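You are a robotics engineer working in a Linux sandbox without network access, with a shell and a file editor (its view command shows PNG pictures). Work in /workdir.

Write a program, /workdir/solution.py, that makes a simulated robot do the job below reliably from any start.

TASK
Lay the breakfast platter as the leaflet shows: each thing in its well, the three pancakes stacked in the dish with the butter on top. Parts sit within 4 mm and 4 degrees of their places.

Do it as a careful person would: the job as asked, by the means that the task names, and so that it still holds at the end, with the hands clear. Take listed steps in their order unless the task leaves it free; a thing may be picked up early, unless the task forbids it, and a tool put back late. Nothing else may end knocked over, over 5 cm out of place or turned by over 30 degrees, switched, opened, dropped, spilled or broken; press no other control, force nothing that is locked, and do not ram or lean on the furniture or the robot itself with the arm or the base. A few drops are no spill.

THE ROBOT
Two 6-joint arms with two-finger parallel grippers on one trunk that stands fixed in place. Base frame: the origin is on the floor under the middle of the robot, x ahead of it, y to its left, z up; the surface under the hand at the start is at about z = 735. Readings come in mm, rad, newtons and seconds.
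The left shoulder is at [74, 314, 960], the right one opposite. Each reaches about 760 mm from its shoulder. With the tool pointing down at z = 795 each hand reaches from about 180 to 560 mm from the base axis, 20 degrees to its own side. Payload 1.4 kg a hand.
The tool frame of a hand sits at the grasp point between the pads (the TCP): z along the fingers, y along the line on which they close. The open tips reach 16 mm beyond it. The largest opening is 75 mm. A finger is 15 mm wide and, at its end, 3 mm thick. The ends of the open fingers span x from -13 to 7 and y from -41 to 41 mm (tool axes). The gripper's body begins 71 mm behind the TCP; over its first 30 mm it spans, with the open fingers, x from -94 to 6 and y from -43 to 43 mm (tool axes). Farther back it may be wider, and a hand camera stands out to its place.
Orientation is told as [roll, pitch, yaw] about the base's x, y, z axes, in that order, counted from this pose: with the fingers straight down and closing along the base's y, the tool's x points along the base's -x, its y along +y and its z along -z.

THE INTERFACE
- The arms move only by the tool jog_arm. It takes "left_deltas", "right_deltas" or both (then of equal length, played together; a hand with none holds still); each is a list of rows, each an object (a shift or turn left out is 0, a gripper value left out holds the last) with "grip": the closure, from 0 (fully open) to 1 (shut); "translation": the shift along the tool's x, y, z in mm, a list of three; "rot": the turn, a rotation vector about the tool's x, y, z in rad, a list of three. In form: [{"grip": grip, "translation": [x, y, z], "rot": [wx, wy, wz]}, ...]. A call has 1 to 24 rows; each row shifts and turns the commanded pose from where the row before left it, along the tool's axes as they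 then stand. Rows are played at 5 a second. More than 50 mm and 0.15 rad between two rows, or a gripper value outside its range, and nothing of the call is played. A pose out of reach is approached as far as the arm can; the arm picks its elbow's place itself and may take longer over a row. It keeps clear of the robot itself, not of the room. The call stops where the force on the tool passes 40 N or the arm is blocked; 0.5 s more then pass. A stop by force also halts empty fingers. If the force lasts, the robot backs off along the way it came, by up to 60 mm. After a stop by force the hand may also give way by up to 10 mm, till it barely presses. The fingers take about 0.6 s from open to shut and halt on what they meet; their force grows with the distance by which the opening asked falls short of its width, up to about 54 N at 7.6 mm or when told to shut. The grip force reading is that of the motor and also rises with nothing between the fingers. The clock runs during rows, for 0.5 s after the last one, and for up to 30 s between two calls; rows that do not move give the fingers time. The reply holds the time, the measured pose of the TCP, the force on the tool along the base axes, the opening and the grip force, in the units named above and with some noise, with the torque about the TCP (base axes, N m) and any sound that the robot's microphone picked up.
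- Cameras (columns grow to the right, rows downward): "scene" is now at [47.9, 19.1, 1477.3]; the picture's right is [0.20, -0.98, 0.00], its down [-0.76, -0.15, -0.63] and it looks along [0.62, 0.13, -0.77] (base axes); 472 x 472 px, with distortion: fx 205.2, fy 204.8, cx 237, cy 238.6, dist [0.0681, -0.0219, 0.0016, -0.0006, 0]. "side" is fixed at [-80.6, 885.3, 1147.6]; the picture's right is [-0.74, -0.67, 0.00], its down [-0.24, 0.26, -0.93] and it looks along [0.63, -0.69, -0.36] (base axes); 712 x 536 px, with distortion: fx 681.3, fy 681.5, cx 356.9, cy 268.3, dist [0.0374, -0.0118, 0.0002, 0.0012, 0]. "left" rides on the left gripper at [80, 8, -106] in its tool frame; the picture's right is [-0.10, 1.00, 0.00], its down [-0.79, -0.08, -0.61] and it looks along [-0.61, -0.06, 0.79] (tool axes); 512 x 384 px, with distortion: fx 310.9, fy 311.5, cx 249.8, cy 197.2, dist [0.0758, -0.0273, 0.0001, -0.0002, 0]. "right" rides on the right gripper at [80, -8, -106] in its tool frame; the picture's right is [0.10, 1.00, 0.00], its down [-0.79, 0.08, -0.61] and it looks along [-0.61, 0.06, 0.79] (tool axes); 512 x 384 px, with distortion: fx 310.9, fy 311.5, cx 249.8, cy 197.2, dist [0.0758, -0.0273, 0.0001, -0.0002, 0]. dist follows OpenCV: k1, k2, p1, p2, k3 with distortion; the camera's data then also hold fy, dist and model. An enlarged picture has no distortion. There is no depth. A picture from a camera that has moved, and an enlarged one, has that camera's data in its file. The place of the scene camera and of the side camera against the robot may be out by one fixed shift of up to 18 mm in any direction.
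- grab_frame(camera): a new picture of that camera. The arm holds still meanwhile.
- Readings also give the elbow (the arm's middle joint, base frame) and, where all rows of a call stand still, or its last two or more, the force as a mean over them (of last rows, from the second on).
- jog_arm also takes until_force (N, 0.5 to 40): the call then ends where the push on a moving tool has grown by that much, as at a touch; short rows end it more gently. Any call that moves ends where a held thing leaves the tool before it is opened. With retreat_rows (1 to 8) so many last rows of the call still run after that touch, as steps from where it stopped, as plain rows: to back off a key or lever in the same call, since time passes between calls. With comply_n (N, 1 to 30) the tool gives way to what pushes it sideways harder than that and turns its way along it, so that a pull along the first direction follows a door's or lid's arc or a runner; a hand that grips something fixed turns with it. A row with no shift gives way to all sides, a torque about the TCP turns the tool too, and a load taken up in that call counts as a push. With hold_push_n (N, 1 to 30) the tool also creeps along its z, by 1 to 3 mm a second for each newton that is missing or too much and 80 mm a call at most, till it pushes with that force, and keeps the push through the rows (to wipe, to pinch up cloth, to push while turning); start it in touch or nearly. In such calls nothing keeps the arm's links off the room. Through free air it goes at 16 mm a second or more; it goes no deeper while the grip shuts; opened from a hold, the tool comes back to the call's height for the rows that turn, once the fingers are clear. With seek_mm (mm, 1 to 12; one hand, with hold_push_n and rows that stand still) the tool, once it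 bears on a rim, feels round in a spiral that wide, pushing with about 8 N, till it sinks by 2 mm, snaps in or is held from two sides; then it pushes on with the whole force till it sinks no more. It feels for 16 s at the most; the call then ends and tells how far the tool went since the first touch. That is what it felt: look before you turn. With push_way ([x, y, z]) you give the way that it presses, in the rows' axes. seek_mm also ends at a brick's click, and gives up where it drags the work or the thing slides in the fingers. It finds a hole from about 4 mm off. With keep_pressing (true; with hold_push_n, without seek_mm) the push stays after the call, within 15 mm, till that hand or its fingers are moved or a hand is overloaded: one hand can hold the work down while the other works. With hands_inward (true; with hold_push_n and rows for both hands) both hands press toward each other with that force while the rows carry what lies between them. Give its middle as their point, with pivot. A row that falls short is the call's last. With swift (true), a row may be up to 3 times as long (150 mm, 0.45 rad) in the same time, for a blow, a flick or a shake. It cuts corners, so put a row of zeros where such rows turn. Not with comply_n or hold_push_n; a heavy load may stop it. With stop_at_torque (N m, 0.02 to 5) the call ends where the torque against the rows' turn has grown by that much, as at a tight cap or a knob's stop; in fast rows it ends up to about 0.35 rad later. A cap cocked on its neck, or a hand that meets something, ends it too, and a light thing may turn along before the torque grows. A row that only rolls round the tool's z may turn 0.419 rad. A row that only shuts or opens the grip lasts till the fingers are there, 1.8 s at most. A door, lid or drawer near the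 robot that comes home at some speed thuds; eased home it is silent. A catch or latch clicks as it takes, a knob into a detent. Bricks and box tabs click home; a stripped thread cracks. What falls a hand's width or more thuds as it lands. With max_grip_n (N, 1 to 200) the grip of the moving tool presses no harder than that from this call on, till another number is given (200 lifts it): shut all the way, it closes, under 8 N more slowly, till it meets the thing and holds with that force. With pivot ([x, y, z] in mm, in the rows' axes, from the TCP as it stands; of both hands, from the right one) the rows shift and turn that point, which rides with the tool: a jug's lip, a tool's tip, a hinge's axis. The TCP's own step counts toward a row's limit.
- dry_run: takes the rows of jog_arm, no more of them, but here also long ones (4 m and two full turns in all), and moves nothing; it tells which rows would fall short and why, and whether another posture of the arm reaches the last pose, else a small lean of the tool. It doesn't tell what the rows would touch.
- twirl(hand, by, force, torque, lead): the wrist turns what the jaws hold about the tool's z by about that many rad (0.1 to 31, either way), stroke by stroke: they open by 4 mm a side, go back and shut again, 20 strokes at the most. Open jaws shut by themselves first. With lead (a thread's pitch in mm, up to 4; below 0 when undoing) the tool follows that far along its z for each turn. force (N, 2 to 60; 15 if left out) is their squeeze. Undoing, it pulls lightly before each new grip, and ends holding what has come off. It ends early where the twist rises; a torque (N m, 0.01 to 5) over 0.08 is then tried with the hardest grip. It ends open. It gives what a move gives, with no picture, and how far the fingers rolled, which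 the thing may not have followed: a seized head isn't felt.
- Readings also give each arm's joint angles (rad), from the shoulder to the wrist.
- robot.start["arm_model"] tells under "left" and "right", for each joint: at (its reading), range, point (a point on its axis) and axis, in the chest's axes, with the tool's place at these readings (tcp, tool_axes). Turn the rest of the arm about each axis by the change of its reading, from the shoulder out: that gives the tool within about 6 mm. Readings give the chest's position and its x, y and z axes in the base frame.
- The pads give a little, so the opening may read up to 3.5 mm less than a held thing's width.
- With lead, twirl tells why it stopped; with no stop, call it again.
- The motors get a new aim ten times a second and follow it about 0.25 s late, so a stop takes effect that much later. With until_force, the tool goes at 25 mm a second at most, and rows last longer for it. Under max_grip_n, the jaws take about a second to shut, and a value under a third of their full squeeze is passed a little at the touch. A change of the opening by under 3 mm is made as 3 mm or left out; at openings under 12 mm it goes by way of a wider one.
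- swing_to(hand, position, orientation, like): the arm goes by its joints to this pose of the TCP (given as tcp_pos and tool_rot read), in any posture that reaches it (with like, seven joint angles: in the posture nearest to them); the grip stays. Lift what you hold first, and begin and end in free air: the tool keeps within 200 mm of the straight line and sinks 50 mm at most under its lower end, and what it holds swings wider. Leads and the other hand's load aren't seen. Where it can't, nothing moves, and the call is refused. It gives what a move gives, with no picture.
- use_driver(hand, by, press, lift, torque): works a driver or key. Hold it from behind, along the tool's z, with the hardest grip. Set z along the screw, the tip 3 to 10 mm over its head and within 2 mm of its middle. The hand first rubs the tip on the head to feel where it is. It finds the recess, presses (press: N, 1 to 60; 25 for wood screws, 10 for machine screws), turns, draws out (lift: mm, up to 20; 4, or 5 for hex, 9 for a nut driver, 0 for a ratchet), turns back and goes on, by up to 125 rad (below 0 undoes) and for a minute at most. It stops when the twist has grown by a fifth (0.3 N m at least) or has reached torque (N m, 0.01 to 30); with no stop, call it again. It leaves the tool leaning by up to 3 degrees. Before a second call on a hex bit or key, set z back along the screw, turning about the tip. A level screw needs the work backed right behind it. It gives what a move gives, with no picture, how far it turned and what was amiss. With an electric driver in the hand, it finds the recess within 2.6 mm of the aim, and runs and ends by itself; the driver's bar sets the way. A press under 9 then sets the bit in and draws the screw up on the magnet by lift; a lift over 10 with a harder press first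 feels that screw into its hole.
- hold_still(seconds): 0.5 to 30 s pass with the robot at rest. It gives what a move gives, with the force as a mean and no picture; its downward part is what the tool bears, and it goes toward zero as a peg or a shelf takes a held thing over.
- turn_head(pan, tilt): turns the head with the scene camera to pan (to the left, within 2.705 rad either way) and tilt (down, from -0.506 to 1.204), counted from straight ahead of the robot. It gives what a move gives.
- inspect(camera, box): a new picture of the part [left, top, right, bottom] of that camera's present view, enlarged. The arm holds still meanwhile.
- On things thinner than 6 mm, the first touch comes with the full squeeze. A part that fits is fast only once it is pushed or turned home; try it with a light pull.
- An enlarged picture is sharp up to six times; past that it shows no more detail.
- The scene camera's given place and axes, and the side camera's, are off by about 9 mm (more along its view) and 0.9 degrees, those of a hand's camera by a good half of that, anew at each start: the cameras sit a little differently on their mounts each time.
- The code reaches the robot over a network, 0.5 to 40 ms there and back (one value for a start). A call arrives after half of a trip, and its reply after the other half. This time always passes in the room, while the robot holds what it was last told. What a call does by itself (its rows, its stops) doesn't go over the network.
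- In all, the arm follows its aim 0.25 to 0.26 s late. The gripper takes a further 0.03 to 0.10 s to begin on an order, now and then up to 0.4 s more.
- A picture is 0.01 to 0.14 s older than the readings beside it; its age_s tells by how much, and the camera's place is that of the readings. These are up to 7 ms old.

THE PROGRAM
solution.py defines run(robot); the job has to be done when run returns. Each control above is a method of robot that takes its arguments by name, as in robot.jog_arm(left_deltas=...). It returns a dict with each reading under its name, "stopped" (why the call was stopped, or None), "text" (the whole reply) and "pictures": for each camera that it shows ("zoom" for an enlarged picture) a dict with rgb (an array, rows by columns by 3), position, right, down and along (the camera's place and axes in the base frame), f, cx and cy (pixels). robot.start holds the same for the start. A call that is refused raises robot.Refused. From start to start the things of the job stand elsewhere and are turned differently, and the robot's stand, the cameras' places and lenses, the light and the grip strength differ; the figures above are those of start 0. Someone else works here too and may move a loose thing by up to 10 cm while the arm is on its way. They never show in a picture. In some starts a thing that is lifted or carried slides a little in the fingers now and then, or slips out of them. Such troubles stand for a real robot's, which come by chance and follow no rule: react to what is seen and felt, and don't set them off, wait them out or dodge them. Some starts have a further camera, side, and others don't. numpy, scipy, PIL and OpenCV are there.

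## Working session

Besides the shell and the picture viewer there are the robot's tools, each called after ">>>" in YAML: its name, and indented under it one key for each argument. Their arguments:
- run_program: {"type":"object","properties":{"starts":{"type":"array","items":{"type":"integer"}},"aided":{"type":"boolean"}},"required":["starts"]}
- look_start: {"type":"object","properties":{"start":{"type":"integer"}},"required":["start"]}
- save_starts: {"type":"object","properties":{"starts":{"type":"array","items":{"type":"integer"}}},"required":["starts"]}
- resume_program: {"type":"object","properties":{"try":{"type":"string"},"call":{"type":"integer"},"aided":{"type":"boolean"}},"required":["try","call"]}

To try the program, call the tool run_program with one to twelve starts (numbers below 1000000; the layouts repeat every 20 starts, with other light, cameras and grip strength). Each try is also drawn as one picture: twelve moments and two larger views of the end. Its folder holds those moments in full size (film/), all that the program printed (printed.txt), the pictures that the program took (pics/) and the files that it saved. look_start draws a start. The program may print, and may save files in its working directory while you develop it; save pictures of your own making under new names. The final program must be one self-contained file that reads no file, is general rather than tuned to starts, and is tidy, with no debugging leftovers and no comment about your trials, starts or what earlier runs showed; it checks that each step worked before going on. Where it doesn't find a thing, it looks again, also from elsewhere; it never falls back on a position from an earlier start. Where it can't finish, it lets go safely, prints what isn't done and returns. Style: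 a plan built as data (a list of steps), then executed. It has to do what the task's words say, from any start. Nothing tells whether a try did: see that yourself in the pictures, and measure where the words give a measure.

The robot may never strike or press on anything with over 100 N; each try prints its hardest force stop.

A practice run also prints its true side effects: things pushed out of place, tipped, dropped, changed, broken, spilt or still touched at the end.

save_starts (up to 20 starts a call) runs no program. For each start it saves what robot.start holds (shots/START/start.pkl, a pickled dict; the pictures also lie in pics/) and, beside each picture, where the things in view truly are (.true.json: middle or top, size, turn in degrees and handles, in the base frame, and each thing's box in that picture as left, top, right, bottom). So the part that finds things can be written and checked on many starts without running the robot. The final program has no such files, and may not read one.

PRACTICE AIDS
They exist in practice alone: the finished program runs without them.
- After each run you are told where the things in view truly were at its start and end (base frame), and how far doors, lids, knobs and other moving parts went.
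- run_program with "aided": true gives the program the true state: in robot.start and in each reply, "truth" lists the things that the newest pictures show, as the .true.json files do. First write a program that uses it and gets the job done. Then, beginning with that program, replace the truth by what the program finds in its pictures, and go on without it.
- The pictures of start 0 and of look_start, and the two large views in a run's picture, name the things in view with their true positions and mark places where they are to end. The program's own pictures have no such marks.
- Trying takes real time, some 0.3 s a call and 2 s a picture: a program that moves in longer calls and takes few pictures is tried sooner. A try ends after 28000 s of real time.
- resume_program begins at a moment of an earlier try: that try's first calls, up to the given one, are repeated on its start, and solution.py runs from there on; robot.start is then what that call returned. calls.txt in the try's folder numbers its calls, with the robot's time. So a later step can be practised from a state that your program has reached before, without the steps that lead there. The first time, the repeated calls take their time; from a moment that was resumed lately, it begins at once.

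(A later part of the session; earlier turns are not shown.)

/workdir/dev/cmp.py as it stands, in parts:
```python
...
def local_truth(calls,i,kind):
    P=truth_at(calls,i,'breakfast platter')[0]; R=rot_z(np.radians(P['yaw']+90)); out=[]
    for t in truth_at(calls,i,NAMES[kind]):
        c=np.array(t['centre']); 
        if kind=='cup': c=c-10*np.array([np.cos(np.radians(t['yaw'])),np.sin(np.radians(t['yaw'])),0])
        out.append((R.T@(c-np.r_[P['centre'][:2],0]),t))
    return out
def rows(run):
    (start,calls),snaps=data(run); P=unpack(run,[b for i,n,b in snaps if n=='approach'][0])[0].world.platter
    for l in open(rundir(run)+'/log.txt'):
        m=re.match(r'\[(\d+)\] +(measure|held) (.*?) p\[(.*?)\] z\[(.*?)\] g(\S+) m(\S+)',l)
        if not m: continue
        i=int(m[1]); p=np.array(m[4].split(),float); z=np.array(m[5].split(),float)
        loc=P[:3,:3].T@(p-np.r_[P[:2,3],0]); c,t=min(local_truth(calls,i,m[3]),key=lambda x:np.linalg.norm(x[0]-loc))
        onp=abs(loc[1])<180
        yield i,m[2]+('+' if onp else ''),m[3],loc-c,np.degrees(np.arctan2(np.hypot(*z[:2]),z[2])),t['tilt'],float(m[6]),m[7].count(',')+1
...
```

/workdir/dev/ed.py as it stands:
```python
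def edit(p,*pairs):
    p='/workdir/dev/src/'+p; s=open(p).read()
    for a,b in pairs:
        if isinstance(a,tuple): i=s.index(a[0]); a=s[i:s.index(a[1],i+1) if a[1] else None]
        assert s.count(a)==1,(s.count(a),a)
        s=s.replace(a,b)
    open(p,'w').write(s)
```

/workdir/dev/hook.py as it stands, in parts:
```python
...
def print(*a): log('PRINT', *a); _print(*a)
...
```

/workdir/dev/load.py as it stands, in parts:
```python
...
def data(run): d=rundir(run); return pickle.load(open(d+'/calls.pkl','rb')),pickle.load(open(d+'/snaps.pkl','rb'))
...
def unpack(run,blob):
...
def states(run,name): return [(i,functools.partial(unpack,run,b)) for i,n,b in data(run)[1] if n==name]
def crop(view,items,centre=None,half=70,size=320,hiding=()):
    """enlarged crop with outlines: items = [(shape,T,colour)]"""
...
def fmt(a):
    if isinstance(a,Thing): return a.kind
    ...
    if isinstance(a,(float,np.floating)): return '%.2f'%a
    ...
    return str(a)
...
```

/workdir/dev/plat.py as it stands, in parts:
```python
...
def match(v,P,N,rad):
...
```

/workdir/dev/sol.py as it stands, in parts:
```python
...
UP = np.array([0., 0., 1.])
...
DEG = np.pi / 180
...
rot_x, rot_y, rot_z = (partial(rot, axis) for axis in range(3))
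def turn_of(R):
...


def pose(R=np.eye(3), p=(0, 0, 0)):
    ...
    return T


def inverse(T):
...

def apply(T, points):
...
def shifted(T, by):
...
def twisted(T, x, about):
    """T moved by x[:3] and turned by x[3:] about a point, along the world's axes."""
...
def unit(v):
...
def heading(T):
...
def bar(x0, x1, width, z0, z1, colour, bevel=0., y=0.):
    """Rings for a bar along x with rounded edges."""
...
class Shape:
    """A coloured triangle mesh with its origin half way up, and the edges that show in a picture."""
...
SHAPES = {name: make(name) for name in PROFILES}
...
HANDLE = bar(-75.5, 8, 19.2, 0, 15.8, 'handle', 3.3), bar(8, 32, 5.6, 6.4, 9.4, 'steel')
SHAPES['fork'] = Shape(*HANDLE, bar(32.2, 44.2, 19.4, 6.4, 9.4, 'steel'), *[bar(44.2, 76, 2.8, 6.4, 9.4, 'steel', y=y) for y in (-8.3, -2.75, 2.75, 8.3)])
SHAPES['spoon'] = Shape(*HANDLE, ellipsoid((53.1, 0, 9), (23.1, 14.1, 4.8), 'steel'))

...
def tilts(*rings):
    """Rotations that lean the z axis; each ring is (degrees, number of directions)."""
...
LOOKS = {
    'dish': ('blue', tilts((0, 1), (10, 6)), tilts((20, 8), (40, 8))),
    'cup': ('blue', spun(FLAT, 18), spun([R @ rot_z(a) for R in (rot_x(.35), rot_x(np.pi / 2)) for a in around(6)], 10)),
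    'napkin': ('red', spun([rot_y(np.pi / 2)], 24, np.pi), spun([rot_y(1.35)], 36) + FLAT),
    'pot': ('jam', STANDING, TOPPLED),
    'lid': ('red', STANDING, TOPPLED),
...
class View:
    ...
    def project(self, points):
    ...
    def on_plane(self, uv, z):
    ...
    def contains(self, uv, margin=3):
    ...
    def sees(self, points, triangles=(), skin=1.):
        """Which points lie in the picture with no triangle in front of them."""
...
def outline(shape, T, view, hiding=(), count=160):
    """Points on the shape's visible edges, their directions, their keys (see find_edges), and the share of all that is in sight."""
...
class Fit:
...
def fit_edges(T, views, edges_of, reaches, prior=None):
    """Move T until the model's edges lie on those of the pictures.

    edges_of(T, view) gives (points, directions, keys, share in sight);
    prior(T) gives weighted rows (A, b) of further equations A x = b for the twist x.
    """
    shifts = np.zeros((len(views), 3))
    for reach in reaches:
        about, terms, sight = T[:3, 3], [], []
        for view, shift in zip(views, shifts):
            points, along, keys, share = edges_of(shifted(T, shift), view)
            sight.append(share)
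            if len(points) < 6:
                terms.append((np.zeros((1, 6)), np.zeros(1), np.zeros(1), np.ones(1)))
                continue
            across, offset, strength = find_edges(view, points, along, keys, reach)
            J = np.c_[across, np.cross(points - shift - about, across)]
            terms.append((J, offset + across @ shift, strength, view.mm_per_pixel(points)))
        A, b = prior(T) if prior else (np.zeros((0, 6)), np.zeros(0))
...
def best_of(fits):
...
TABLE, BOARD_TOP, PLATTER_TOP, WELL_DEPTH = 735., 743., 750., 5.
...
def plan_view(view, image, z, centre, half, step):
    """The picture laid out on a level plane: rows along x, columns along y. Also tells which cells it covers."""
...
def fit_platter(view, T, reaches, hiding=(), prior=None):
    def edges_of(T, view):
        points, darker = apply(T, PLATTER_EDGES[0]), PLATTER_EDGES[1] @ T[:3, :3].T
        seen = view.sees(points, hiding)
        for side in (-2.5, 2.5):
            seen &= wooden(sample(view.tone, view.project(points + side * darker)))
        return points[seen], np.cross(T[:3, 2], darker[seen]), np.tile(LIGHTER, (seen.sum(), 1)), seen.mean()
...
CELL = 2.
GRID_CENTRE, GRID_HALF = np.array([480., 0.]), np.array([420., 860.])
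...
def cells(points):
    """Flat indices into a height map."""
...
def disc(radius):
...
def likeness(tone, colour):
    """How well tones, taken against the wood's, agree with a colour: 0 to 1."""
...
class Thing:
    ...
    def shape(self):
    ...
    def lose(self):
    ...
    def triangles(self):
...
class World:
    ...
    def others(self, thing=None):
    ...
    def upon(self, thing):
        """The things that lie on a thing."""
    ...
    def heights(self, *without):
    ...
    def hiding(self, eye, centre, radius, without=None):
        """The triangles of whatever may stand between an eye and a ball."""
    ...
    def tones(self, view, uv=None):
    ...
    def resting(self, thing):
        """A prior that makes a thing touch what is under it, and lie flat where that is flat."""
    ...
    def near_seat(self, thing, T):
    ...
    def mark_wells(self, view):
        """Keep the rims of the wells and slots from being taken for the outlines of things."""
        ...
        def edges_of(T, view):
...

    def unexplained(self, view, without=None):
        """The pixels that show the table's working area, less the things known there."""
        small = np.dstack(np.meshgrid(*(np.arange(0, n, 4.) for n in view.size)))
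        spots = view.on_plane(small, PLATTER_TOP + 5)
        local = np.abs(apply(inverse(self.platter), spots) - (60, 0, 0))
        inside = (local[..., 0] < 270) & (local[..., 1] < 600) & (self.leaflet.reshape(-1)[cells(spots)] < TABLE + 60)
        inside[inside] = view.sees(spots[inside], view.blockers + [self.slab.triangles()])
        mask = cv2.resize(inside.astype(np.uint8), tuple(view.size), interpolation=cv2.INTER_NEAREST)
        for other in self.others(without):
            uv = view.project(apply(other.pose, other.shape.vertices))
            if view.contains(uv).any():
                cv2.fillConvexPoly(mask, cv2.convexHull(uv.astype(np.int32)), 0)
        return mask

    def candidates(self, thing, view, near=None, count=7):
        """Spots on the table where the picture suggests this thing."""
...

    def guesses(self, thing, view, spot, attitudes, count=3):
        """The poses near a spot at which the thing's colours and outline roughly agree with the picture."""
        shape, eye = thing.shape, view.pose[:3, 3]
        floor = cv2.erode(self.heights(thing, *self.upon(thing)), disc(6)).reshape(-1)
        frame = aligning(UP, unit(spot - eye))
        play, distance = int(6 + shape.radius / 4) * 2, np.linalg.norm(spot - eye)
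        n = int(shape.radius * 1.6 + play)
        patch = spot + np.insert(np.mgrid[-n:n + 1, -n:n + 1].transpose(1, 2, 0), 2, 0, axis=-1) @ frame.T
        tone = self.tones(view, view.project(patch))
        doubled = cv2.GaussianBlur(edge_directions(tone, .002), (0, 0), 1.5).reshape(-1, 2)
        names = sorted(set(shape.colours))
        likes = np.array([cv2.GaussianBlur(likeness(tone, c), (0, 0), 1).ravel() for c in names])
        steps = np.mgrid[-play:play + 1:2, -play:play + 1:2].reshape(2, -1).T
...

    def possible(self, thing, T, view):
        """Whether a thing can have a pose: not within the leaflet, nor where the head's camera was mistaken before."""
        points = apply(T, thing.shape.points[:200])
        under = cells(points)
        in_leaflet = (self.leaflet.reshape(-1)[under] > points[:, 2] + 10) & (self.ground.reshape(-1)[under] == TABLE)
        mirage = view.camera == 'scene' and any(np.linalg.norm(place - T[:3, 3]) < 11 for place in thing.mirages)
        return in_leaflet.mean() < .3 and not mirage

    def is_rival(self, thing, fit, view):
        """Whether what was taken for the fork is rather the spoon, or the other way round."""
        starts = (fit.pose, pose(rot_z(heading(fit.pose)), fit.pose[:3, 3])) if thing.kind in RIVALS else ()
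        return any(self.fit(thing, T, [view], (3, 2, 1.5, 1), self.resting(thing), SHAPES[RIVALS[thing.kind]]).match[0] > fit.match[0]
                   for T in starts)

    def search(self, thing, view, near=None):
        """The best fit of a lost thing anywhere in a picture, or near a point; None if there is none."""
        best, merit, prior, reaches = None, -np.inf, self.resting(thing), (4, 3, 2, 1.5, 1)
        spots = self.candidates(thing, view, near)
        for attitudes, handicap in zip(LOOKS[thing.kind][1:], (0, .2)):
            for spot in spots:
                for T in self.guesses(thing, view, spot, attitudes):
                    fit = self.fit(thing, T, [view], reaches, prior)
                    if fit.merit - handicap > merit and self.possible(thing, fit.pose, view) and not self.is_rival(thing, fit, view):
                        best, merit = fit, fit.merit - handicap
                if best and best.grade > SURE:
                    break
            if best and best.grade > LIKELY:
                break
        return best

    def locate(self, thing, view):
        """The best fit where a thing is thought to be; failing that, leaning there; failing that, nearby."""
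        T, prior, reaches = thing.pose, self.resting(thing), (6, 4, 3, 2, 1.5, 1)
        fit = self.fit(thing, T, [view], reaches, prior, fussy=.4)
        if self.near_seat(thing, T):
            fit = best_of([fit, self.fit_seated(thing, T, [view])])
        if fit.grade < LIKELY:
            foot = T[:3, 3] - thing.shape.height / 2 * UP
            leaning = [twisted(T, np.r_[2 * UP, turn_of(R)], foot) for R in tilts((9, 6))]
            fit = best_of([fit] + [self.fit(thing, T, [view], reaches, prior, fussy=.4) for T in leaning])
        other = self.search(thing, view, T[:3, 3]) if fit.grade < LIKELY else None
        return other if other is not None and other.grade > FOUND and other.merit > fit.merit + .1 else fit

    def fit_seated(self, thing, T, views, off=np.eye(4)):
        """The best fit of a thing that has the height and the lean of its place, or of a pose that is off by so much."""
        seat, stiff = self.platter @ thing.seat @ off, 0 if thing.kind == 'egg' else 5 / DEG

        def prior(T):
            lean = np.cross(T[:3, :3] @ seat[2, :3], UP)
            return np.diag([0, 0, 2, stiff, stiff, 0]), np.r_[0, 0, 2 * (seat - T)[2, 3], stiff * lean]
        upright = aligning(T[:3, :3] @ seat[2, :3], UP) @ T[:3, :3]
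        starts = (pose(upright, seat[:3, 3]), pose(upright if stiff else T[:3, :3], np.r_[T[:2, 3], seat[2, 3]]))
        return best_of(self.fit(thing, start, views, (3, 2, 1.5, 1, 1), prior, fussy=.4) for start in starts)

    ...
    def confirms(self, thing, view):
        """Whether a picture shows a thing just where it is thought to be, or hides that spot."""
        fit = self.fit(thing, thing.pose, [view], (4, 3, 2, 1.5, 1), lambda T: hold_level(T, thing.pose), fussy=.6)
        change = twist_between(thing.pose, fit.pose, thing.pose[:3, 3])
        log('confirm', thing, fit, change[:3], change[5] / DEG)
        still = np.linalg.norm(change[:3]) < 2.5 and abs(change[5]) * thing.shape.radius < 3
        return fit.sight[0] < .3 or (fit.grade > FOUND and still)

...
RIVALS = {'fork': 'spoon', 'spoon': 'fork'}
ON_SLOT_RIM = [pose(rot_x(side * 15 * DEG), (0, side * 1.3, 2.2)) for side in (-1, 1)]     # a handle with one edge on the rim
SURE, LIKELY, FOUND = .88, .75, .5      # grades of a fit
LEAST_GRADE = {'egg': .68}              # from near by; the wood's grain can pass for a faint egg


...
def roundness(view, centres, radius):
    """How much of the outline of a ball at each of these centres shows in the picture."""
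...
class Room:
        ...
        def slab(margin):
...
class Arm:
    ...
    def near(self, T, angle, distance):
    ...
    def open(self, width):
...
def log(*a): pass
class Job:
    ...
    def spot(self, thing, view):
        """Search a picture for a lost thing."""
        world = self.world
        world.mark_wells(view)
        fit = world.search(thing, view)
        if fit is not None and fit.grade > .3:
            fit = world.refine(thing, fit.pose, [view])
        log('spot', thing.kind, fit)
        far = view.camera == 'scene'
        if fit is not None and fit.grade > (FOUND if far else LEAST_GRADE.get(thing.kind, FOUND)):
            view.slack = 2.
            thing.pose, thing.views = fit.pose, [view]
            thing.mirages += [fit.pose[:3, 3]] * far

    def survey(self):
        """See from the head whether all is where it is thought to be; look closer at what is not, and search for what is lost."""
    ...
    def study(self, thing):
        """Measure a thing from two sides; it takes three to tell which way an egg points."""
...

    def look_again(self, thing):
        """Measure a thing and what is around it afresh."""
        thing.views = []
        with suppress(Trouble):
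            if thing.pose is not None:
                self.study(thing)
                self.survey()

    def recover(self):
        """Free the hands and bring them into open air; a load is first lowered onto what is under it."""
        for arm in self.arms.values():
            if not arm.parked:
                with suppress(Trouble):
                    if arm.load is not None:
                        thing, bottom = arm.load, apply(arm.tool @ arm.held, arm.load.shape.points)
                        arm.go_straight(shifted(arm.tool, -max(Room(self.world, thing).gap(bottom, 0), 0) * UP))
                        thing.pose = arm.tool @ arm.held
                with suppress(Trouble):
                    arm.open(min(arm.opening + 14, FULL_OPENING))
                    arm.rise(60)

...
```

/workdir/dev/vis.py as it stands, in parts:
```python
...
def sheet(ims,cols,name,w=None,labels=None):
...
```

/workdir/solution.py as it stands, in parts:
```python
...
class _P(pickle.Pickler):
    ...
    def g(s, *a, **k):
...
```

View /workdir/pics/t44b.png

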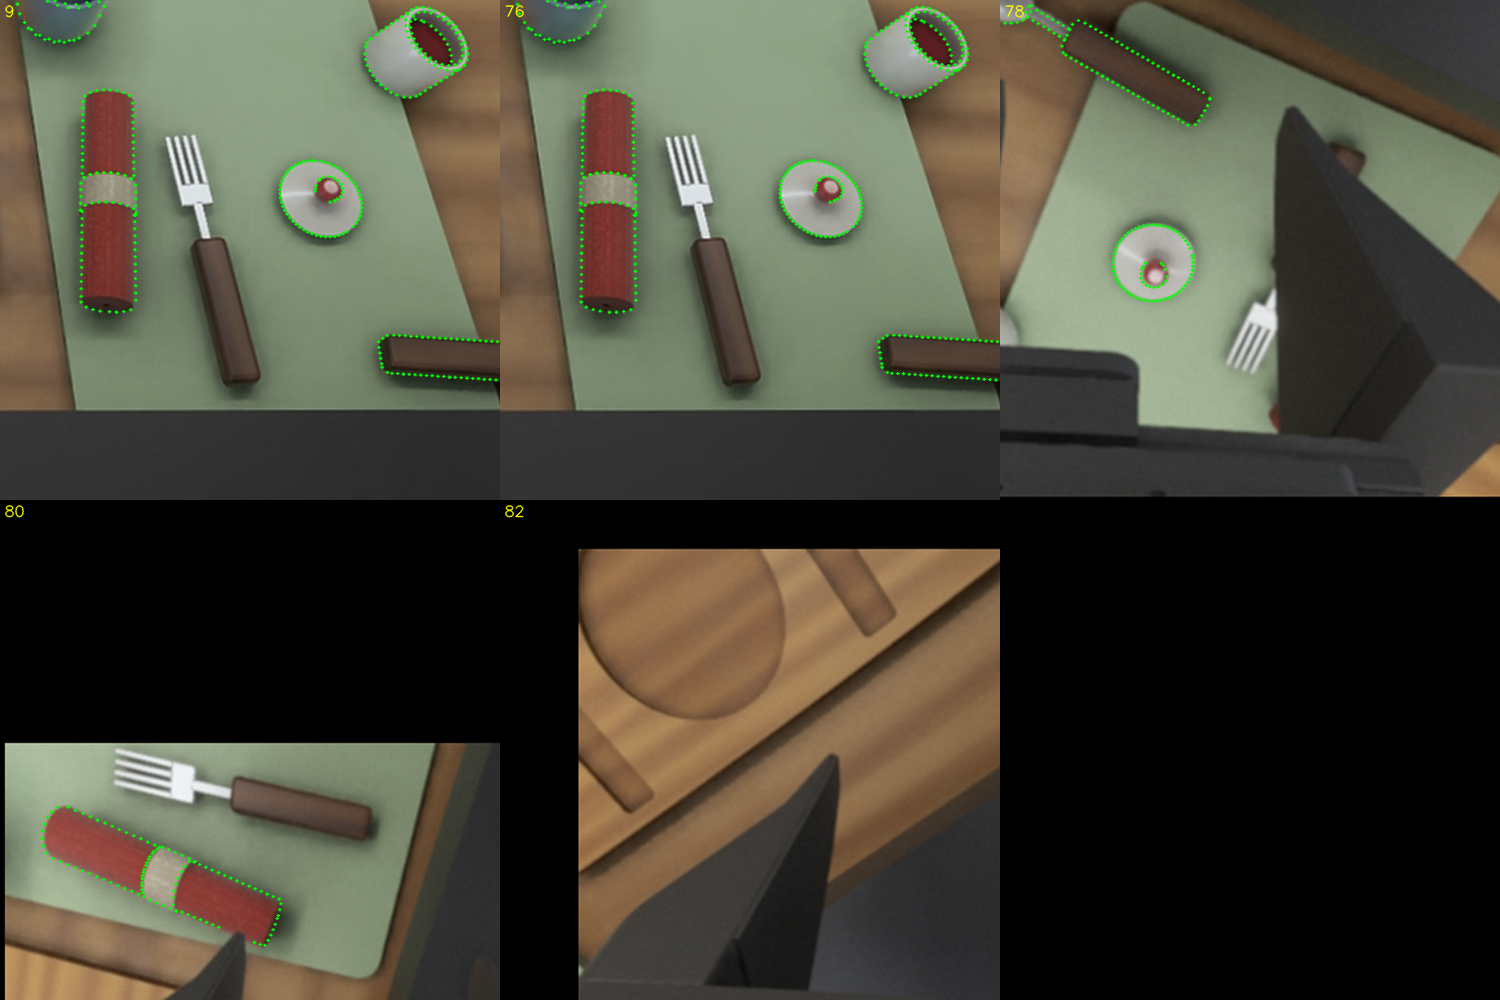

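```bash
cd /workdir/dev; cat > t44c.py <<'E'
from load import *
run='026_44'
ims=[];lab=[]
for i,f in states(run,'spot'):
    job,(t,v)=f()
    if t.kind=='fork' and i in (9,80):
        w=job.world; w.mark_wells(v)
        c=w.candidates(t,v)[0]
        for T in w.guesses(t,v,c,LOOKS['fork'][1]):
            fit=w.fit(t,T,[v],(4,3,2,1.5,1),w.resting(t))
            print(i,T[:3,3],heading(T)/DEG,fmt(fit),heading(fit.pose)/DEG,w.is_rival(t,fit,v),w.possible(t,fit.pose,v))
            ims.append(crop(v,[(t.shape,T,(255,0,0)),(t.shape,fit.pose,(0,255,0))],half=90,size=480))
vis.sheet(ims,3,'t44b',w=480)
E
python t44c.py; sed -n 1,95p src/d_vision.py; cat src/b_shapes.py | sed -n 30,77p; cat sc1.py
```

```text
9 [ 276.98 -235.33  750.9 ] 7.499999999999999 p[ 277.3 -232.8  750.9] z[0. 0. 1.] g0.56 m[0.63] s[1.] c0.29 6.92262408855693 True True
9 [ 277.53 -235.29  750.9 ] 0.0 p[ 277.8 -237.9  750.8] z[0. 0. 1.] g0.59 m[0.62] s[1.] c0.29 1.4592222814696012 True True
9 [ 277.34 -239.98  750.9 ] 14.999999999999998 p[ 277.7 -237.9  750.9] z[ 0. -0.  1.] g0.38 m[0.39] s[1.] c0.15 11.443265441634267 True True
80 [ 277.56 -235.24  750.9 ] 7.499999999999999 p[ 276.9 -232.8  750.7] z[ 0. -0.  1.] g0.60 m[0.6] s[1.] c0.27 6.991337066756085 True True
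80 [ 276.19 -234.93  750.9 ] 0.0 p[ 277.3 -237.9  750.7] z[0. 0. 1.] g0.66 m[0.66] s[0.94] c0.30 1.5721241705377937 True True
80 [ 277.58 -241.57  750.9 ] 14.999999999999998 p[ 277.5 -237.9  750.8] z[0. 0. 1.] g0.41 m[0.41] s[1.] c0.16 11.254632120565416 True True

# ---------------------------------------------------------------- pictures and outline fitting

TONE_AXES = np.array([[.3, .55, .15], [.7, -1.3, .6], [.5, .5, -1]], np.float32).T     # lightness, pinkness, yellowness
CONTRAST = np.array([1, 2, 1.8], np.float32)                                           # their weights in an edge
LIGHTER, STEELIER = np.array([(1, 0, 0), (.6, 1.4, -1.4)], np.float32)                 # two ways in which a tone can change


def sample(image, uv):
    flat = uv.astype(np.float32).reshape(len(uv), -1, 2)
    values = cv2.remap(image, flat[..., 0], flat[..., 1], cv2.INTER_LINEAR, borderMode=cv2.BORDER_REPLICATE)
    return values.reshape(uv.shape[:-1] + image.shape[2:])


class View:
    """A picture with its lens. `told` is the camera's pose as read, `pose` the best estimate of it."""

    def __init__(self, picture, camera):
        self.camera, self.rgb = camera, picture['rgb']
        self.focal = np.array([picture['f'], picture.get('fy', picture['f'])], float)
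        self.centre = np.array([picture['cx'], picture['cy']], float)
        self.lens = np.array(picture['dist'], float) if picture.get('dist') is not None else None
        self.size = np.array(self.rgb.shape[1::-1])
        u, _, vt = np.linalg.svd(np.stack([picture['right'], picture['down'], picture['along']], 1))
        self.told = self.pose = pose(u @ vt, picture['position'])
        self.slack = 1.         # how far the whole view may be off
        self.blockers = []      # triangles that hide what lies behind them
        self.taken = None       # pixels whose edges belong to something else
        log = np.log(cv2.GaussianBlur(self.rgb.astype(np.float32), (0, 0), .7) + 10)
        self.tone = log @ TONE_AXES

    def project(self, points):
        d = (points - self.pose[:3, 3]) @ self.pose[:3, :3]
        x = np.clip(d[..., :2] / np.maximum(d[..., 2:], 1e-3), -3, 3)
        if self.lens is not None:
            k1, k2, p1, p2 = self.lens[:4]
            a, b = x[..., 0], x[..., 1]
            r2 = np.minimum(a * a + b * b, 2.5)
            g = 1 + k1 * r2 + k2 * r2 * r2
            x = np.stack([a * g + 2 * p1 * a * b + p2 * (r2 + 2 * a * a), b * g + p1 * (r2 + 2 * b * b) + 2 * p2 * a * b], -1)
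        return x * self.focal + self.centre

    def rays(self, uv):
        x = (np.asarray(uv, float) - self.centre) / self.focal
        if self.lens is not None:
            x = cv2.undistortPoints(x.reshape(-1, 1, 2), np.eye(3), self.lens).reshape(x.shape)
        return np.concatenate([x, np.ones(x.shape[:-1] + (1,))], -1) @ self.pose[:3, :3].T

    def on_plane(self, uv, z):
        d = self.rays(uv)
        return self.pose[:3, 3] + d * (z - self.pose[2, 3]) / np.minimum(d[..., 2:], -1e-3)

    def mm_per_pixel(self, points):
        return np.maximum((points - self.pose[:3, 3]) @ self.pose[:3, 2], 20) / self.focal[0]

    def contains(self, uv, margin=3):
        return ((uv > margin) & (uv < self.size - 1 - margin)).all(-1)

    def sees(self, points, triangles=(), skin=1.):
        """Which points lie in the picture with no triangle in front of them."""
        seen = self.contains(self.project(points))
        seen[seen] = unhidden(self.pose[:3, 3], points[seen], triangles, skin)
        return seen


def unhidden(eye, points, triangles, skin=1.):
    """Which points have no triangle more than `skin` mm in front of them."""
    seen, d = np.ones(len(points), bool), (points - eye).astype(np.float32)
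    reach = 1 - skin / np.linalg.norm(d, axis=1, keepdims=True)
    for corners in triangles:
        a, b, c = (corners - eye).astype(np.float32).transpose(1, 0, 2)
        ab, bc, ca = np.cross(a, b), np.cross(b, c), np.cross(c, a)
        volume = (a * bc).sum(1)
        front, todo = volume < 0, np.flatnonzero(seen)
        u, v, w = d[todo] @ ab[front].T, d[todo] @ bc[front].T, d[todo] @ ca[front].T
        seen[todo] = ~((u <= 0) & (v <= 0) & (w <= 0) & ((u + v + w) * reach[todo] < volume[front])).any(1)
    return seen


def outline(shape, T, view, hiding=(), count=160):
    """Points on the shape's visible edges, their directions, their keys (see find_edges), and the share of all that is in sight."""
    eye = apply(inverse(T), view.pose[:3, 3])
    facing = (((eye - shape.vertices[shape.faces[:, 0]]) * shape.normals).sum(1) > 0)[shape.beside]
    chosen = np.flatnonzero((facing[:, 0] != facing[:, 1]) | (shape.creased & facing[:, 0]))
    a, b = shape.vertices[shape.edges[chosen]].transpose(1, 0, 2)
    length = np.linalg.norm(np.cross(b - a, unit(a - eye)), axis=1)
    run = np.cumsum(length)
    at = (np.arange(count) + .5) * run[-1] / count
    k = np.searchsorted(run, at)
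    t, face = (run[k] - at) / length[k], shape.beside[chosen[k], 0]
    points, along = apply(T, b[k] + t[:, None] * (a - b)[k]), unit((b - a)[k]) @ T[:3, :3].T
    across = unit(np.cross(along, points - view.pose[:3, 3]))
    inward = np.sign(((apply(T, shape.vertices[shape.faces[face]].mean(1)) - points) * across).sum(1))
    keys = np.outer(inward * (shape.colours[face] == 'steel'), STEELIER)
    own = [apply(T, shape.vertices)[shape.faces]]
    path = np.insert(np.array(path, float), 1, 0, axis=1)
    normals = np.cross((0, 1, 0), unit(np.gradient(path, axis=0)))
    a = around(8)[:, None]
    return [p + radius * (np.cos(a) * n + np.sin(a) * (0, 1, 0)) for p, n in zip(path, normals)], [colour] * len(path)


class Shape:
    """A coloured triangle mesh with its origin half way up, and the edges that show in a picture."""

    def __init__(self, *parts, creases=()):
        vertices, faces, colours = [], [], []
        for rings, ring_colours in parts:
            n, first = len(rings[0]), len(vertices)
            vertices += list(np.vstack(rings))
            for i, colour in enumerate(ring_colours[:-1]):
                for j in range(n):
                    a, b = first + i * n + j, first + i * n + (j + 1) % n
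                    faces += [(a, b, b + n), (a, b + n, a + n)]
                    colours += [colour] * 2
        V = np.array(vertices)
        self.height = np.ptp(V[:, 2])
        self.vertices = V = V - UP * (V[:, 2].min() + self.height / 2)
        self.radius = np.linalg.norm(V, axis=1).max()
        faces = np.array(faces)
        normals = np.cross(V[faces[:, 1]] - V[faces[:, 0]], V[faces[:, 2]] - V[faces[:, 0]])
        area = np.linalg.norm(normals, axis=1) / 2
        real = area > 1e-7
        self.faces, self.normals, self.colours, area = faces[real], unit(normals[real]), np.array(colours)[real], area[real]
        sides = {}
        for f, face in enumerate(self.faces.tolist()):
            for k in range(3):
                sides.setdefault(tuple(sorted((face[k], face[k - 1]))), []).append(f)
        table = np.array([edge + tuple(pair) for edge, pair in sides.items() if len(pair) == 2])
        self.edges, self.beside = table[:, :2], table[:, 2:]
        ring_of = self.edges // len(parts[0][0][0])
        self.creased = (ring_of[:, 0] == ring_of[:, 1]) & np.isin(ring_of[:, 0], creases)
        count = int(min(area.sum(), 40000))
        picked = np.searchsorted(np.cumsum(area), (np.arange(count) + .5) * area.sum() / count)
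        rng = np.random.default_rng(0)
        self.point_face = picked = rng.permutation(picked)
        self.points = np.einsum('nk,nkd->nd', rng.dirichlet((1, 1, 1), count), V[self.faces[picked]])

    def squeezed(self, direction, factor):
        """A copy that is scaled along one direction."""
        S, shape = np.eye(3) + (factor - 1) * np.outer(direction, direction), copy.copy(self)
        shape.vertices, shape.points, shape.normals = self.vertices @ S, self.points @ S, unit(self.normals @ np.linalg.inv(S))
        return shape

"""python sc1.py 0 1 024_7 ... : first survey against truth"""
import load,dset,sol,sys,pickle,time,numpy as np,vis
from sol import *
from cmp import NAMES
KIND={v:k for k,v in NAMES.items()}
def case(k):
    if '_' in k:
        (start,calls),_=load.data(k); i=min(i for i,f in load.states(k,'spot')); M=load.rawview(k,i,'scene'); tr=load.data(k)[0][1][i-1][2].get('truth')
        T={}
        for c in calls[:i]:
            for t in c[2].get('truth') or []: T[t['name'],tuple(np.round(np.array(t['centre'])/15))]=t
        tr=list(T.values())
    else:
        M,things,L=dset.layout(int(k)); tr=dset.truth(L)
    return M,tr
class R:
    def turn_head(s,**k): pass
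def build(k):
    M,tr=case(k); M.pose=M.told
    job=Job.__new__(Job); job.robot=R(); job.world=None; job.head=np.eye(4); job.steps=[replace(s) for s in PLAN]; job.models={}
    job.overview=lambda: M; job.calibrate=lambda a: None; job.use=lambda h: None; fits={}
    sol.log=lambda *a: fits.setdefault(a[1],[]).append(a[2]) if a[0]=='spot' else None
    import warnings; warnings.simplefilter('ignore')
    try: job.prepare()
    except Exception as e:
        if job.world is None or not job.world.things: raise
    job.world.slab.pose=pose(p=SLAB_CENTRE)
    return job,M,tr,fits
if __name__=='__main__':
  ims=[];labels=[]
  for k in sys.argv[2:]:
    t0=time.time(); job,M,tr,fits=build(k); w=job.world; P=[t for t in tr if t['name']=='breakfast platter'][0]; Rz=rot_z(np.radians(P['yaw']+90)); out=[]
    for th in w.things:
        f=fits[th.kind].pop(0)
        if th.pose is None: out.append(f'{th.kind} LOST {f and round(f.grade,2)}'); continue
        loc=w.platter[:3,:3].T@(th.pose[:3,3]-np.r_[w.platter[:2,3],0])
        d,t=min(((np.linalg.norm(Rz.T@(np.array(t['centre'])-np.r_[P['centre'][:2],0])-loc),t) for t in tr if KIND.get(t['name'])==th.kind),key=lambda x:x[0])
        tilt=np.degrees(np.arccos(th.pose[2,2])); bad=d>(18 if th.kind=='cup' else 12) or (th.kind not in('napkin','egg') and abs(tilt-(t['tilt'] if th.kind!='pancake' else min(t['tilt'],180-t['tilt'])))>14)
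        if bad or f.grade<.6: out.append('%s d%.0f tilt %.0f/%d g%.2f con%.2f%s'%(th.kind,d,tilt,t['tilt'],f.grade,f.contrast,' BAD'*int(bad)))
        if bad: ims.append(load.crop(M,[(th.shape,th.pose,(255,0,0))],half=80,size=300)); labels.append(k)
    print(k,'%.0fs'%(time.time()-t0),'; '.join(out),flush=True)
  if ims: vis.sheet(ims,6,sys.argv[1],labels=labels)
```

View /workdir/pics/t44b.png

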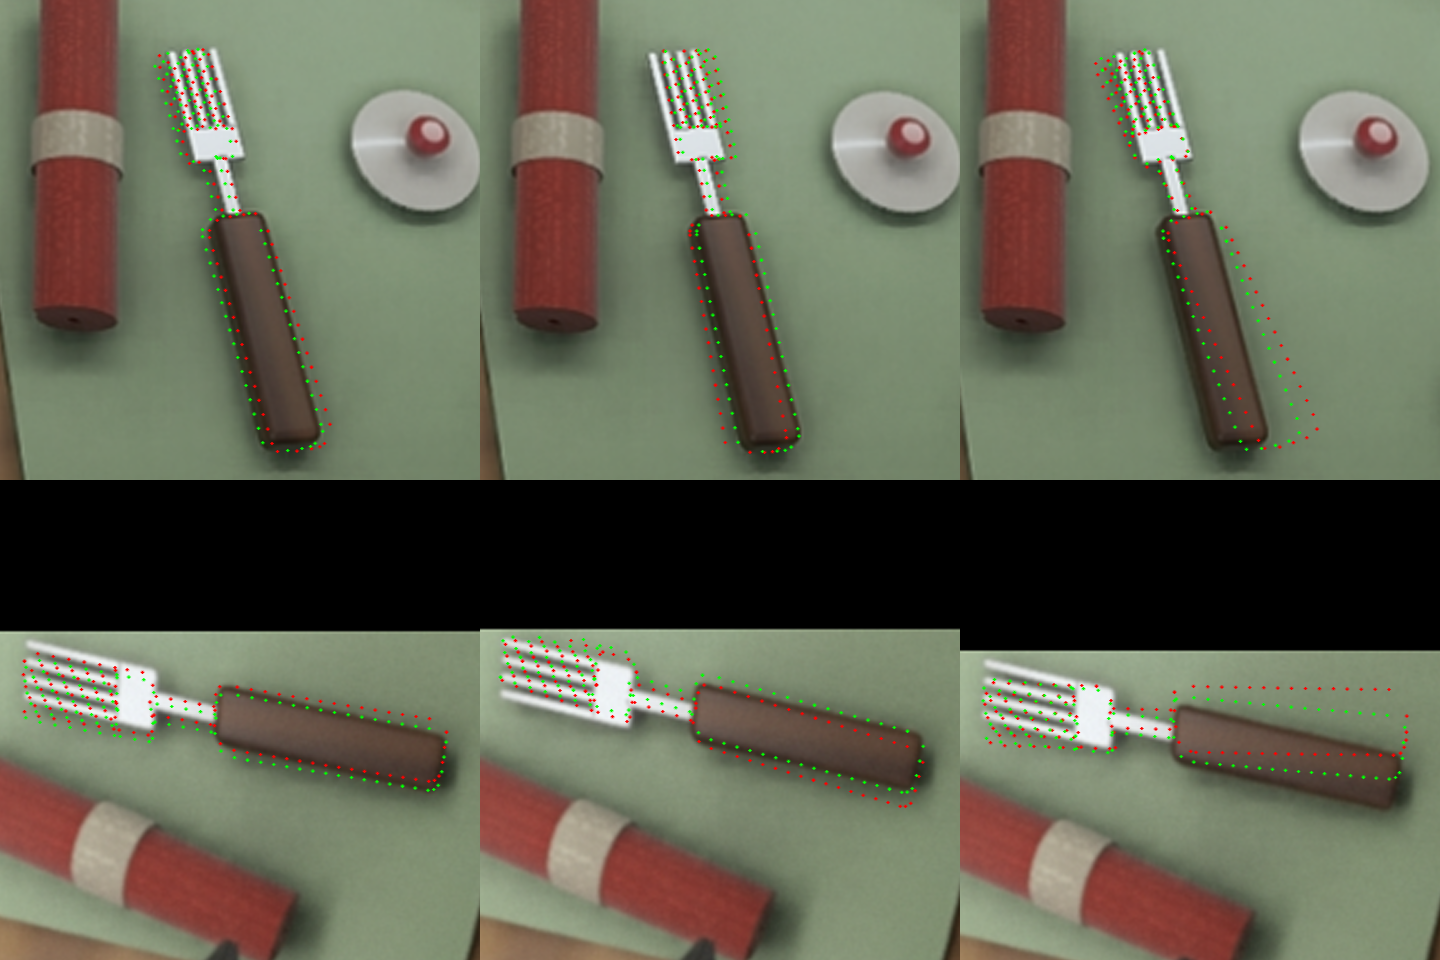

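```bash
cd /workdir/dev; cat > gs1.py <<'E'
from load import *
from cmp import local_truth
import re,collections
S=collections.defaultdict(list)
for d in sorted(glob.glob('/workdir/runs/02[56]_*')):
    run=d.split('/')[-1].replace('start','')
    try: (start,calls),snaps=data(run)
    except Exception: continue
    P=unpack(run,[b for i,n,b in snaps if n=='approach'][0])[0].world.platter
    for l in open(d+'/log.txt'):
        m=re.match(r'\[(\d+)\] +(measure|spot) (.*?) p\[(.*?)\] z\[(.*?)\] g(\S+) m(\S+) s(\S+)',l)
        if not m: continue
        i=int(m[1]); p=np.array(m[4].split(),float); loc=P[:3,:3].T@(p-np.r_[P[:2,3],0])
        try: e=min(np.linalg.norm(c-loc) for c,t in local_truth(calls,i,m[3]))
        except Exception: continue
        cam='scene' if calls[i-1][0]=='inspect' else 'hand'
        S[m[2],cam,m[3],e<14].append((float(m[6]),float(m[8].split(',')[-1])))
for k in sorted(S):
    v=np.array(S[k])
    if k[3]: print(k[:3],'right',len(v),'g',np.percentile(v[:,0],[0,3,10,50]).round(2),'s',np.percentile(v[:,1],[0,5,50]).round(2))
    else:
        w=v[v[:,0]>.5]
        if len(w): print(k[:3],'WRONG',len(v),len(w),' '.join('%.2f/%.1f'%tuple(x) for x in w[np.argsort(-w[:,0])][:9]))
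E
python gs1.py
```

```text
('measure', 'hand', 'butter') right 76 g [0.74 0.79 0.84 1.  ] s [0.65 1.   1.  ]
('measure', 'hand', 'cruet') WRONG 5 4 0.69/0.3 0.65/0.2 0.61/0.9 0.60/0.4
('measure', 'hand', 'cruet') right 121 g [0.72 0.73 0.79 0.89] s [0.67 0.79 1.  ]
('measure', 'hand', 'cup') right 74 g [0.82 0.86 0.87 0.93] s [0.58 0.86 1.  ]
('measure', 'hand', 'dish') right 58 g [0.86 0.88 0.93 0.96] s [0.42 0.53 0.89]
('measure', 'hand', 'egg') right 225 g [0.59 0.78 0.86 0.95] s [0.65 0.81 1.  ]
('measure', 'hand', 'egg cup') right 61 g [0.8  0.83 0.87 0.9 ] s [0.74 0.86 1.  ]
('measure', 'hand', 'fork') WRONG 87 78 1.00/0.3 0.99/0.9 0.96/0.9 0.95/0.8 0.95/1.0 0.95/0.4 0.94/1.0 0.94/1.0 0.93/0.9
('measure', 'hand', 'fork') right 85 g [0.59 0.67 0.79 0.91] s [0.44 0.52 0.95]
('measure', 'hand', 'lid') right 67 g [0.72 0.77 0.8  0.95] s [0.5  0.74 1.  ]
('measure', 'hand', 'napkin') right 76 g [0.59 0.64 0.78 0.9 ] s [0.59 0.72 0.88]
('measure', 'hand', 'pancake') right 189 g [0.36 0.76 0.8  0.88] s [0.67 1.   1.  ]
('measure', 'hand', 'pot') right 72 g [0.76 0.79 0.86 0.96] s [0.49 0.88 1.  ]
('measure', 'hand', 'spoon') WRONG 28 26 0.98/0.4 0.97/0.5 0.95/0.6 0.92/0.8 0.89/0.8 0.79/1.0 0.78/1.0 0.77/0.9 0.77/1.0
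('measure', 'hand', 'spoon') right 129 g [0.63 0.69 0.77 0.89] s [0.47 0.66 1.  ]
('spot', 'hand', 'butter') WRONG 253 4 0.54/0.2 0.53/0.2 0.52/0.4 0.52/0.2
('spot', 'hand', 'butter') right 1 g [0.99 0.99 0.99 0.99] s [1. 1. 1.]
('spot', 'hand', 'cruet') WRONG 1 1 0.63/1.0
('spot', 'hand', 'cruet') right 1 g [0.76 0.76 0.76 0.76] s [0.97 0.97 0.97]
('spot', 'hand', 'cup') right 1 g [0.91 0.91 0.91 0.91] s [1. 1. 1.]
('spot', 'hand', 'dish') right 2 g [0.9  0.9  0.91 0.94] s [0.98 0.98 0.99]
('spot', 'hand', 'egg cup') right 1 g [0.92 0.92 0.92 0.92] s [1. 1. 1.]
('spot', 'hand', 'fork') WRONG 9 4 0.82/1.0 0.81/1.0 0.64/1.0 0.53/1.0
('spot', 'hand', 'fork') right 2 g [0.95 0.95 0.95 0.96] s [1. 1. 1.]
('spot', 'hand', 'lid') right 1 g [0.93 0.93 0.93 0.93] s [0.84 0.84 0.84]
('spot', 'hand', 'pot') right 2 g [0.9  0.9  0.91 0.94] s [1. 1. 1.]
('spot', 'hand', 'spoon') WRONG 3 3 0.70/1.0 0.69/1.0 0.54/1.0
('spot', 'hand', 'spoon') right 1 g [0.85 0.85 0.85 0.85] s [1. 1. 1.]
('spot', 'scene', 'butter') WRONG 22 1 0.63/1.0
('spot', 'scene', 'butter') right 19 g [0.39 0.52 0.66 0.96] s [1. 1. 1.]
('spot', 'scene', 'cruet') WRONG 2 1 0.60/1.0
('spot', 'scene', 'cruet') right 19 g [0.58 0.61 0.65 0.78] s [1. 1. 1.]
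('spot', 'scene', 'cup') right 20 g [0.58 0.58 0.64 0.82] s [1. 1. 1.]
('spot', 'scene', 'dish') right 20 g [0.79 0.82 0.9  0.95] s [1. 1. 1.]
('spot', 'scene', 'egg') WRONG 3 3 1.00/1.0 0.93/1.0 0.80/1.0
('spot', 'scene', 'egg') right 18 g [0.66 0.71 0.77 0.96] s [0.98 1.   1.  ]
('spot', 'scene', 'egg cup') right 19 g [0.44 0.59 0.74 0.85] s [1. 1. 1.]
('spot', 'scene', 'fork') WRONG 5 1 0.81/1.0
('spot', 'scene', 'fork') right 20 g [0.27 0.37 0.68 0.86] s [0.99 0.99 1.  ]
('spot', 'scene', 'lid') right 19 g [0.91 0.91 0.92 0.99] s [1. 1. 1.]
('spot', 'scene', 'napkin') right 24 g [0.58 0.66 0.71 0.82] s [0.84 0.86 1.  ]
('spot', 'scene', 'pancake') right 59 g [0.45 0.81 0.88 0.93] s [0.65 0.76 1.  ]
('spot', 'scene', 'pot') WRONG 1 1 0.90/0.8
('spot', 'scene', 'pot') right 20 g [0.49 0.68 0.85 0.9 ] s [1. 1. 1.]
('spot', 'scene', 'spoon') right 19 g [0.29 0.47 0.65 0.77] s [0.95 1.   1.  ]
```

```bash
cd /workdir/dev; cp -r src /tmp/src026b; cat build.sh; cat sol.py 2>/dev/null | head -5; grep -n "edges_of\|fit_edges" src/*.py | grep -v "^src/d_vision" | cut -c1-170; python - <<'E'
from ed import edit
edit('b_shapes.py',("""        self.radius = np.linalg.norm(V, axis=1).max()
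""","""        self.radius = np.linalg.norm(V, axis=1).max()
        self.rough = None       # a stand-in without the fine parts that could mislead a fit from afar
"""))
edit('c_parts.py',("""SHAPES['fork'] = Shape(*HANDLE, bar(32.2, 44.2, 19.4, 6.4, 9.4, 'steel'), *[bar(44.2, 76, 2.8, 6.4, 9.4, 'steel', y=y) for y in (-8.3, -2.75, 2.75, 8.3)])
""","""FORK_ROOT, TINES = bar(32.2, 44.2, 19.4, 6.4, 9.4, 'steel'), [bar(44.2, 76, 2.8, 6.4, 9.4, 'steel', y=y) for y in (-8.3, -2.75, 2.75, 8.3)]
SHAPES['fork'] = Shape(*HANDLE, FORK_ROOT, *TINES)
SHAPES['fork'].rough = Shape(*HANDLE, FORK_ROOT)
"""))
edit('d_vision.py',("edges_of(T, view) gives","edges_of(T, view, reach) gives"),("edges_of(shifted(T, shift), view)","edges_of(shifted(T, shift), view, reach)"))
edit('g_world.py',
("""        def edges_of(T, view):
            points, along, keys, share = outline(shape, T, view, hiding[view])
""","""        def edges_of(T, view, reach):
            points, along, keys, share = outline(shape.rough if shape.rough and reach > 2 else shape, T, view, hiding[view])
"""),
(("    def unexplained(","    def guesses("),'''    def unexplained(self, view, thing):
        """The pixels that may show a thing: the table's working area, less what is known there but for tops that it may lie on."""
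        small = np.dstack(np.meshgrid(*(np.arange(0, n, 4.) for n in view.size)))
        spots = view.on_plane(small, PLATTER_TOP + 5)
        local = np.abs(apply(inverse(self.platter), spots) - (60, 0, 0))
        inside = (local[..., 0] < 270) & (local[..., 1] < 600) & (self.leaflet.reshape(-1)[cells(spots)] < TABLE + 60)
        inside[inside] = view.sees(spots[inside], view.blockers + [self.slab.triangles()])
        free = np.ones(view.rgb.shape[:2], np.uint8)
        for other in sorted(self.others(thing), key=lambda other: other.pose[2, 3]):
            corners = apply(other.pose, other.shape.vertices)
            uv = view.project(corners).astype(np.int32)
            if view.contains(uv).any():
                cv2.fillConvexPoly(free, cv2.convexHull(uv), 0)
                if thing.kind in BEARS.get(other.kind, ()):
                    cv2.fillConvexPoly(free, cv2.convexHull(uv[corners[:, 2] > corners[:, 2].max() - 1.5]), 1)
        return free * cv2.resize(inside.astype(np.uint8), tuple(view.size), interpolation=cv2.INTER_NEAREST)

    def candidates(self, thing, view, near=None, count=7):
        """Spots on the table, or on what stands there, where the picture suggests this thing."""
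        tone, colour, half = self.tones(view), LOOKS[thing.kind][0], min(thing.shape.height / 2, 20)
        like = likeness(tone, colour)
        if colour != 'shell':
            like /= like + likeness(tone, 'wood') + likeness(tone, 'green') + .1
        like *= self.unexplained(view, thing)
        score, covered, points = plan_view(view, like, BOARD_TOP + half, GRID_CENTRE, GRID_HALF, 2 * CELL)
        blur = {'dish': 28, 'lid': 4, 'butter': 6, 'fork': 8, 'spoon': 8}.get(thing.kind, 11)
        score = cv2.GaussianBlur(score * covered, (0, 0), blur / (2 * CELL))
        if near is not None:
            score *= np.linalg.norm(points[..., :2] - near[:2], axis=-1) < 160
        if thing.kind == 'egg':
            score[score < .12] = 0
            score[score > 0] = score[score > 0] ** .5 * roundness(view, points[score > 0], 23)
        peaks = np.flatnonzero((score == cv2.dilate(score, disc(8))) & (score > .2 * score.max()) & (score > .02))
        spots = points.reshape(-1, 1, 3)[peaks[np.argsort(-score.reshape(-1)[peaks])[:count]]]
        rays = spots + np.linspace(90, 0, 46)[:, None] * (view.pose[:3, 3] - spots) / (view.pose[2, 3] - spots[..., 2:])
        landed = rays[..., 2] < np.maximum(self.floor(thing)[cells(rays)], BOARD_TOP) + half + 1
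        return list(rays[np.arange(len(rays)), landed.argmax(1)])

    def floor(self, thing):
        """The heights of what is broad enough to bear a thing."""
        return cv2.erode(self.heights(thing, *self.upon(thing)), disc(6)).reshape(-1)

'''),
("""        shape, eye = thing.shape, view.pose[:3, 3]
        floor = cv2.erode(self.heights(thing, *self.upon(thing)), disc(6)).reshape(-1)
""","""        shape, eye, floor = thing.shape, view.pose[:3, 3], self.floor(thing)
"""),
(("    def is_rival(","    def fit_seated("),'''    def is_rival(self, thing, fit, view):
        """Whether what was taken for the fork is rather the spoon, or the other way round."""
        if thing.kind not in RIVALS:
            return False
        handles = [unit(apply(T, HANDLE_MIDDLE) - view.pose[:3, 3])
                   for T in [fit.pose] + [other.pose for other in self.others() if other.kind == RIVALS[thing.kind]]]
        if any(np.linalg.norm(np.cross(handle, fit.pose[:3, 3] - view.pose[:3, 3]) - np.cross(handles[0], fit.pose[:3, 3] - view.pose[:3, 3])) < 11 for handle in handles[1:]):
            return True
        return any(self.fit(thing, T, [view], (3, 2, 1.5, 1), self.resting(thing), SHAPES[RIVALS[thing.kind]]).match[0] > fit.match[0]
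                   for T in (fit.pose, pose(rot_z(heading(fit.pose)), fit.pose[:3, 3])))

    def search(self, thing, view, near=None):
        """The best fit of a lost thing anywhere in a picture, or near a point; None if there is none."""
        best, merit, prior, reaches = None, -np.inf, self.resting(thing), (4, 3, 2, 1.5, 1)
        spots = self.candidates(thing, view, near)
        if near is not None:
            spots.append(near)
        elif thing.seat is not None and view.camera == 'scene':
            spots.append((self.platter @ thing.seat)[:3, 3])
        for attitudes, handicap in zip(LOOKS[thing.kind][1:], (0, .2)):
            for spot in spots:
                for T in self.guesses(thing, view, spot, attitudes):
                    fit = self.fit(thing, T, [view], reaches, prior)
                    worth = fit.merit * min(fit.sight[0] / .7, 1) - handicap
                    if worth > merit and self.possible(thing, fit, view) and not self.is_rival(thing, fit, view):
                        best, merit = fit, worth
                if best and best.grade > SURE:
                    break
            if best and best.grade > LIKELY:
                break
        return best

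    def locate(self, thing, view):
        """The best fit where a thing is thought to be; failing that, leaning there; failing that, nearby."""
        T, prior, reaches = thing.pose, self.resting(thing), (6, 4, 3, 2, 1.5, 1)
        fit = self.fit(thing, T, [view], reaches, prior, fussy=.4)
        if self.near_seat(thing, T):
            fit = best_of([fit, self.fit_seated(thing, T, [view])])
        if fit.grade < LIKELY:
            foot = T[:3, 3] - thing.shape.height / 2 * UP
            leaning = [twisted(T, np.r_[2 * UP, turn_of(R)], foot) for R in tilts((9, 6))]
            fit = best_of([fit] + [self.fit(thing, T, [view], reaches, prior, fussy=.4) for T in leaning])
        other = self.search(thing, view, T[:3, 3]) if fit.grade < LIKELY else None
        if other is None or other.grade < CLEAR:
            return fit
        return other if other.merit > fit.merit + min(.1 + np.linalg.norm((other.pose - T)[:3, 3]) / 200, .3) else fit

'''),
(("    def possible(","        points = apply(T, thing.shape.points[:200])"),'''    def possible(self, thing, fit, view):
        """Whether a fit can be believed: enough in sight, not within the leaflet, nor where the head's camera was mistaken before."""
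        T = fit.pose
'''),
("return in_leaflet.mean() < .3 and not mirage","return fit.sight[0] > .45 and in_leaflet.mean() < .3 and not mirage"),
("""abs(change[5]) * thing.shape.radius < 3
        return fit.sight[0] < .3 or (fit.grade > FOUND and still)""","""abs(change[5]) < min(3 / thing.shape.radius, 2.5 * DEG)
        return fit.sight[0] < .3 or (fit.grade > .6 and still)"""),
("""SURE, LIKELY, FOUND = .88, .75, .5      # grades of a fit
LEAST_GRADE = {'egg': .68}              # from near by; the wood's grain can pass for a faint egg
""","""HANDLE_MIDDLE = np.array([-34., 0, 0])
BEARS = {'dish': set(LOOKS) - {'cup'}, 'pancake': {'butter'}}       # what is searched for on top of each kind
SURE, LIKELY, CLEAR, FOUND = .88, .75, .68, .5      # grades of a fit
LEAST_GRADE = {'egg': CLEAR}            # from near by; the wood's grain can pass for a faint egg
"""))
edit('g_world.py',(("        handles = [unit(","        return any(self.fit(thing, T, [view], (3, 2, 1.5, 1)"),"""        eye = view.pose[:3, 3]
        way = unit(apply(fit.pose, HANDLE_MIDDLE) - eye)
        if any(np.linalg.norm(np.cross(apply(other.pose, HANDLE_MIDDLE) - eye, way)) < 11
               for other in self.others() if other.kind == RIVALS[thing.kind]):
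            return True
"""))
edit('l_job.py',("""        if fit is not None and fit.grade > (FOUND if far else LEAST_GRADE.get(thing.kind, FOUND)):
            view.slack = 2.
            thing.pose, thing.views = fit.pose, [view]
            thing.mirages += [fit.pose[:3, 3]] * far
""","""        if fit is not None and fit.grade > (FOUND if far else CLEAR):
            view.slack = 2.
            thing.pose, thing.views = fit.pose, [view]
            thing.mirages += [fit.pose[:3, 3]] * far
            if world.near_seat(thing, fit.pose):
                with suppress(Trouble):
                    self.study(thing)
"""),
(("    def look_again(","    def recover("),'''    def look_again(self, thing):
        """Measure a thing and what is around it afresh; if no hand's camera gets to see it, it counts as lost."""
        if thing.pose is None:
            return
        thing.views = []
        with suppress(Trouble):
            self.study(thing)
            self.survey()
        if thing.pose is not None and not thing.views:
            thing.lose()

'''))
E
grep -n "def edges_of" -A3 src/e_platter.py
```

```text
#!/bin/bash
# usage: build.sh [extra.py]  -> dev/sol.py (library) and solution.py
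cd /workdir/dev; cat src/*.py > sol.py; cat sol.py "$@" > ../solution.py
"""Lay the breakfast platter as its leaflet shows.

The platter serves as a calibration target for the head camera and for both arms. Each thing is
found by its colour, measured by fitting its outline, carried (by way of a resting place where one
grasp cannot do it), set down, and measured again. Lengths are in mm, angles in rad.
src/e_platter.py:73:    def edges_of(T, view):
src/e_platter.py:79:    return fit_edges(T, [view], edges_of, reaches, prior)
src/g_world.py:218:        def edges_of(T, view):
src/g_world.py:224:        fit = fit_edges(T, views, edges_of, reaches, prior)
73:    def edges_of(T, view):
74-        points, darker = apply(T, PLATTER_EDGES[0]), PLATTER_EDGES[1] @ T[:3, :3].T
75-        seen = view.sees(points, hiding)
76-        for side in (-2.5, 2.5):
```

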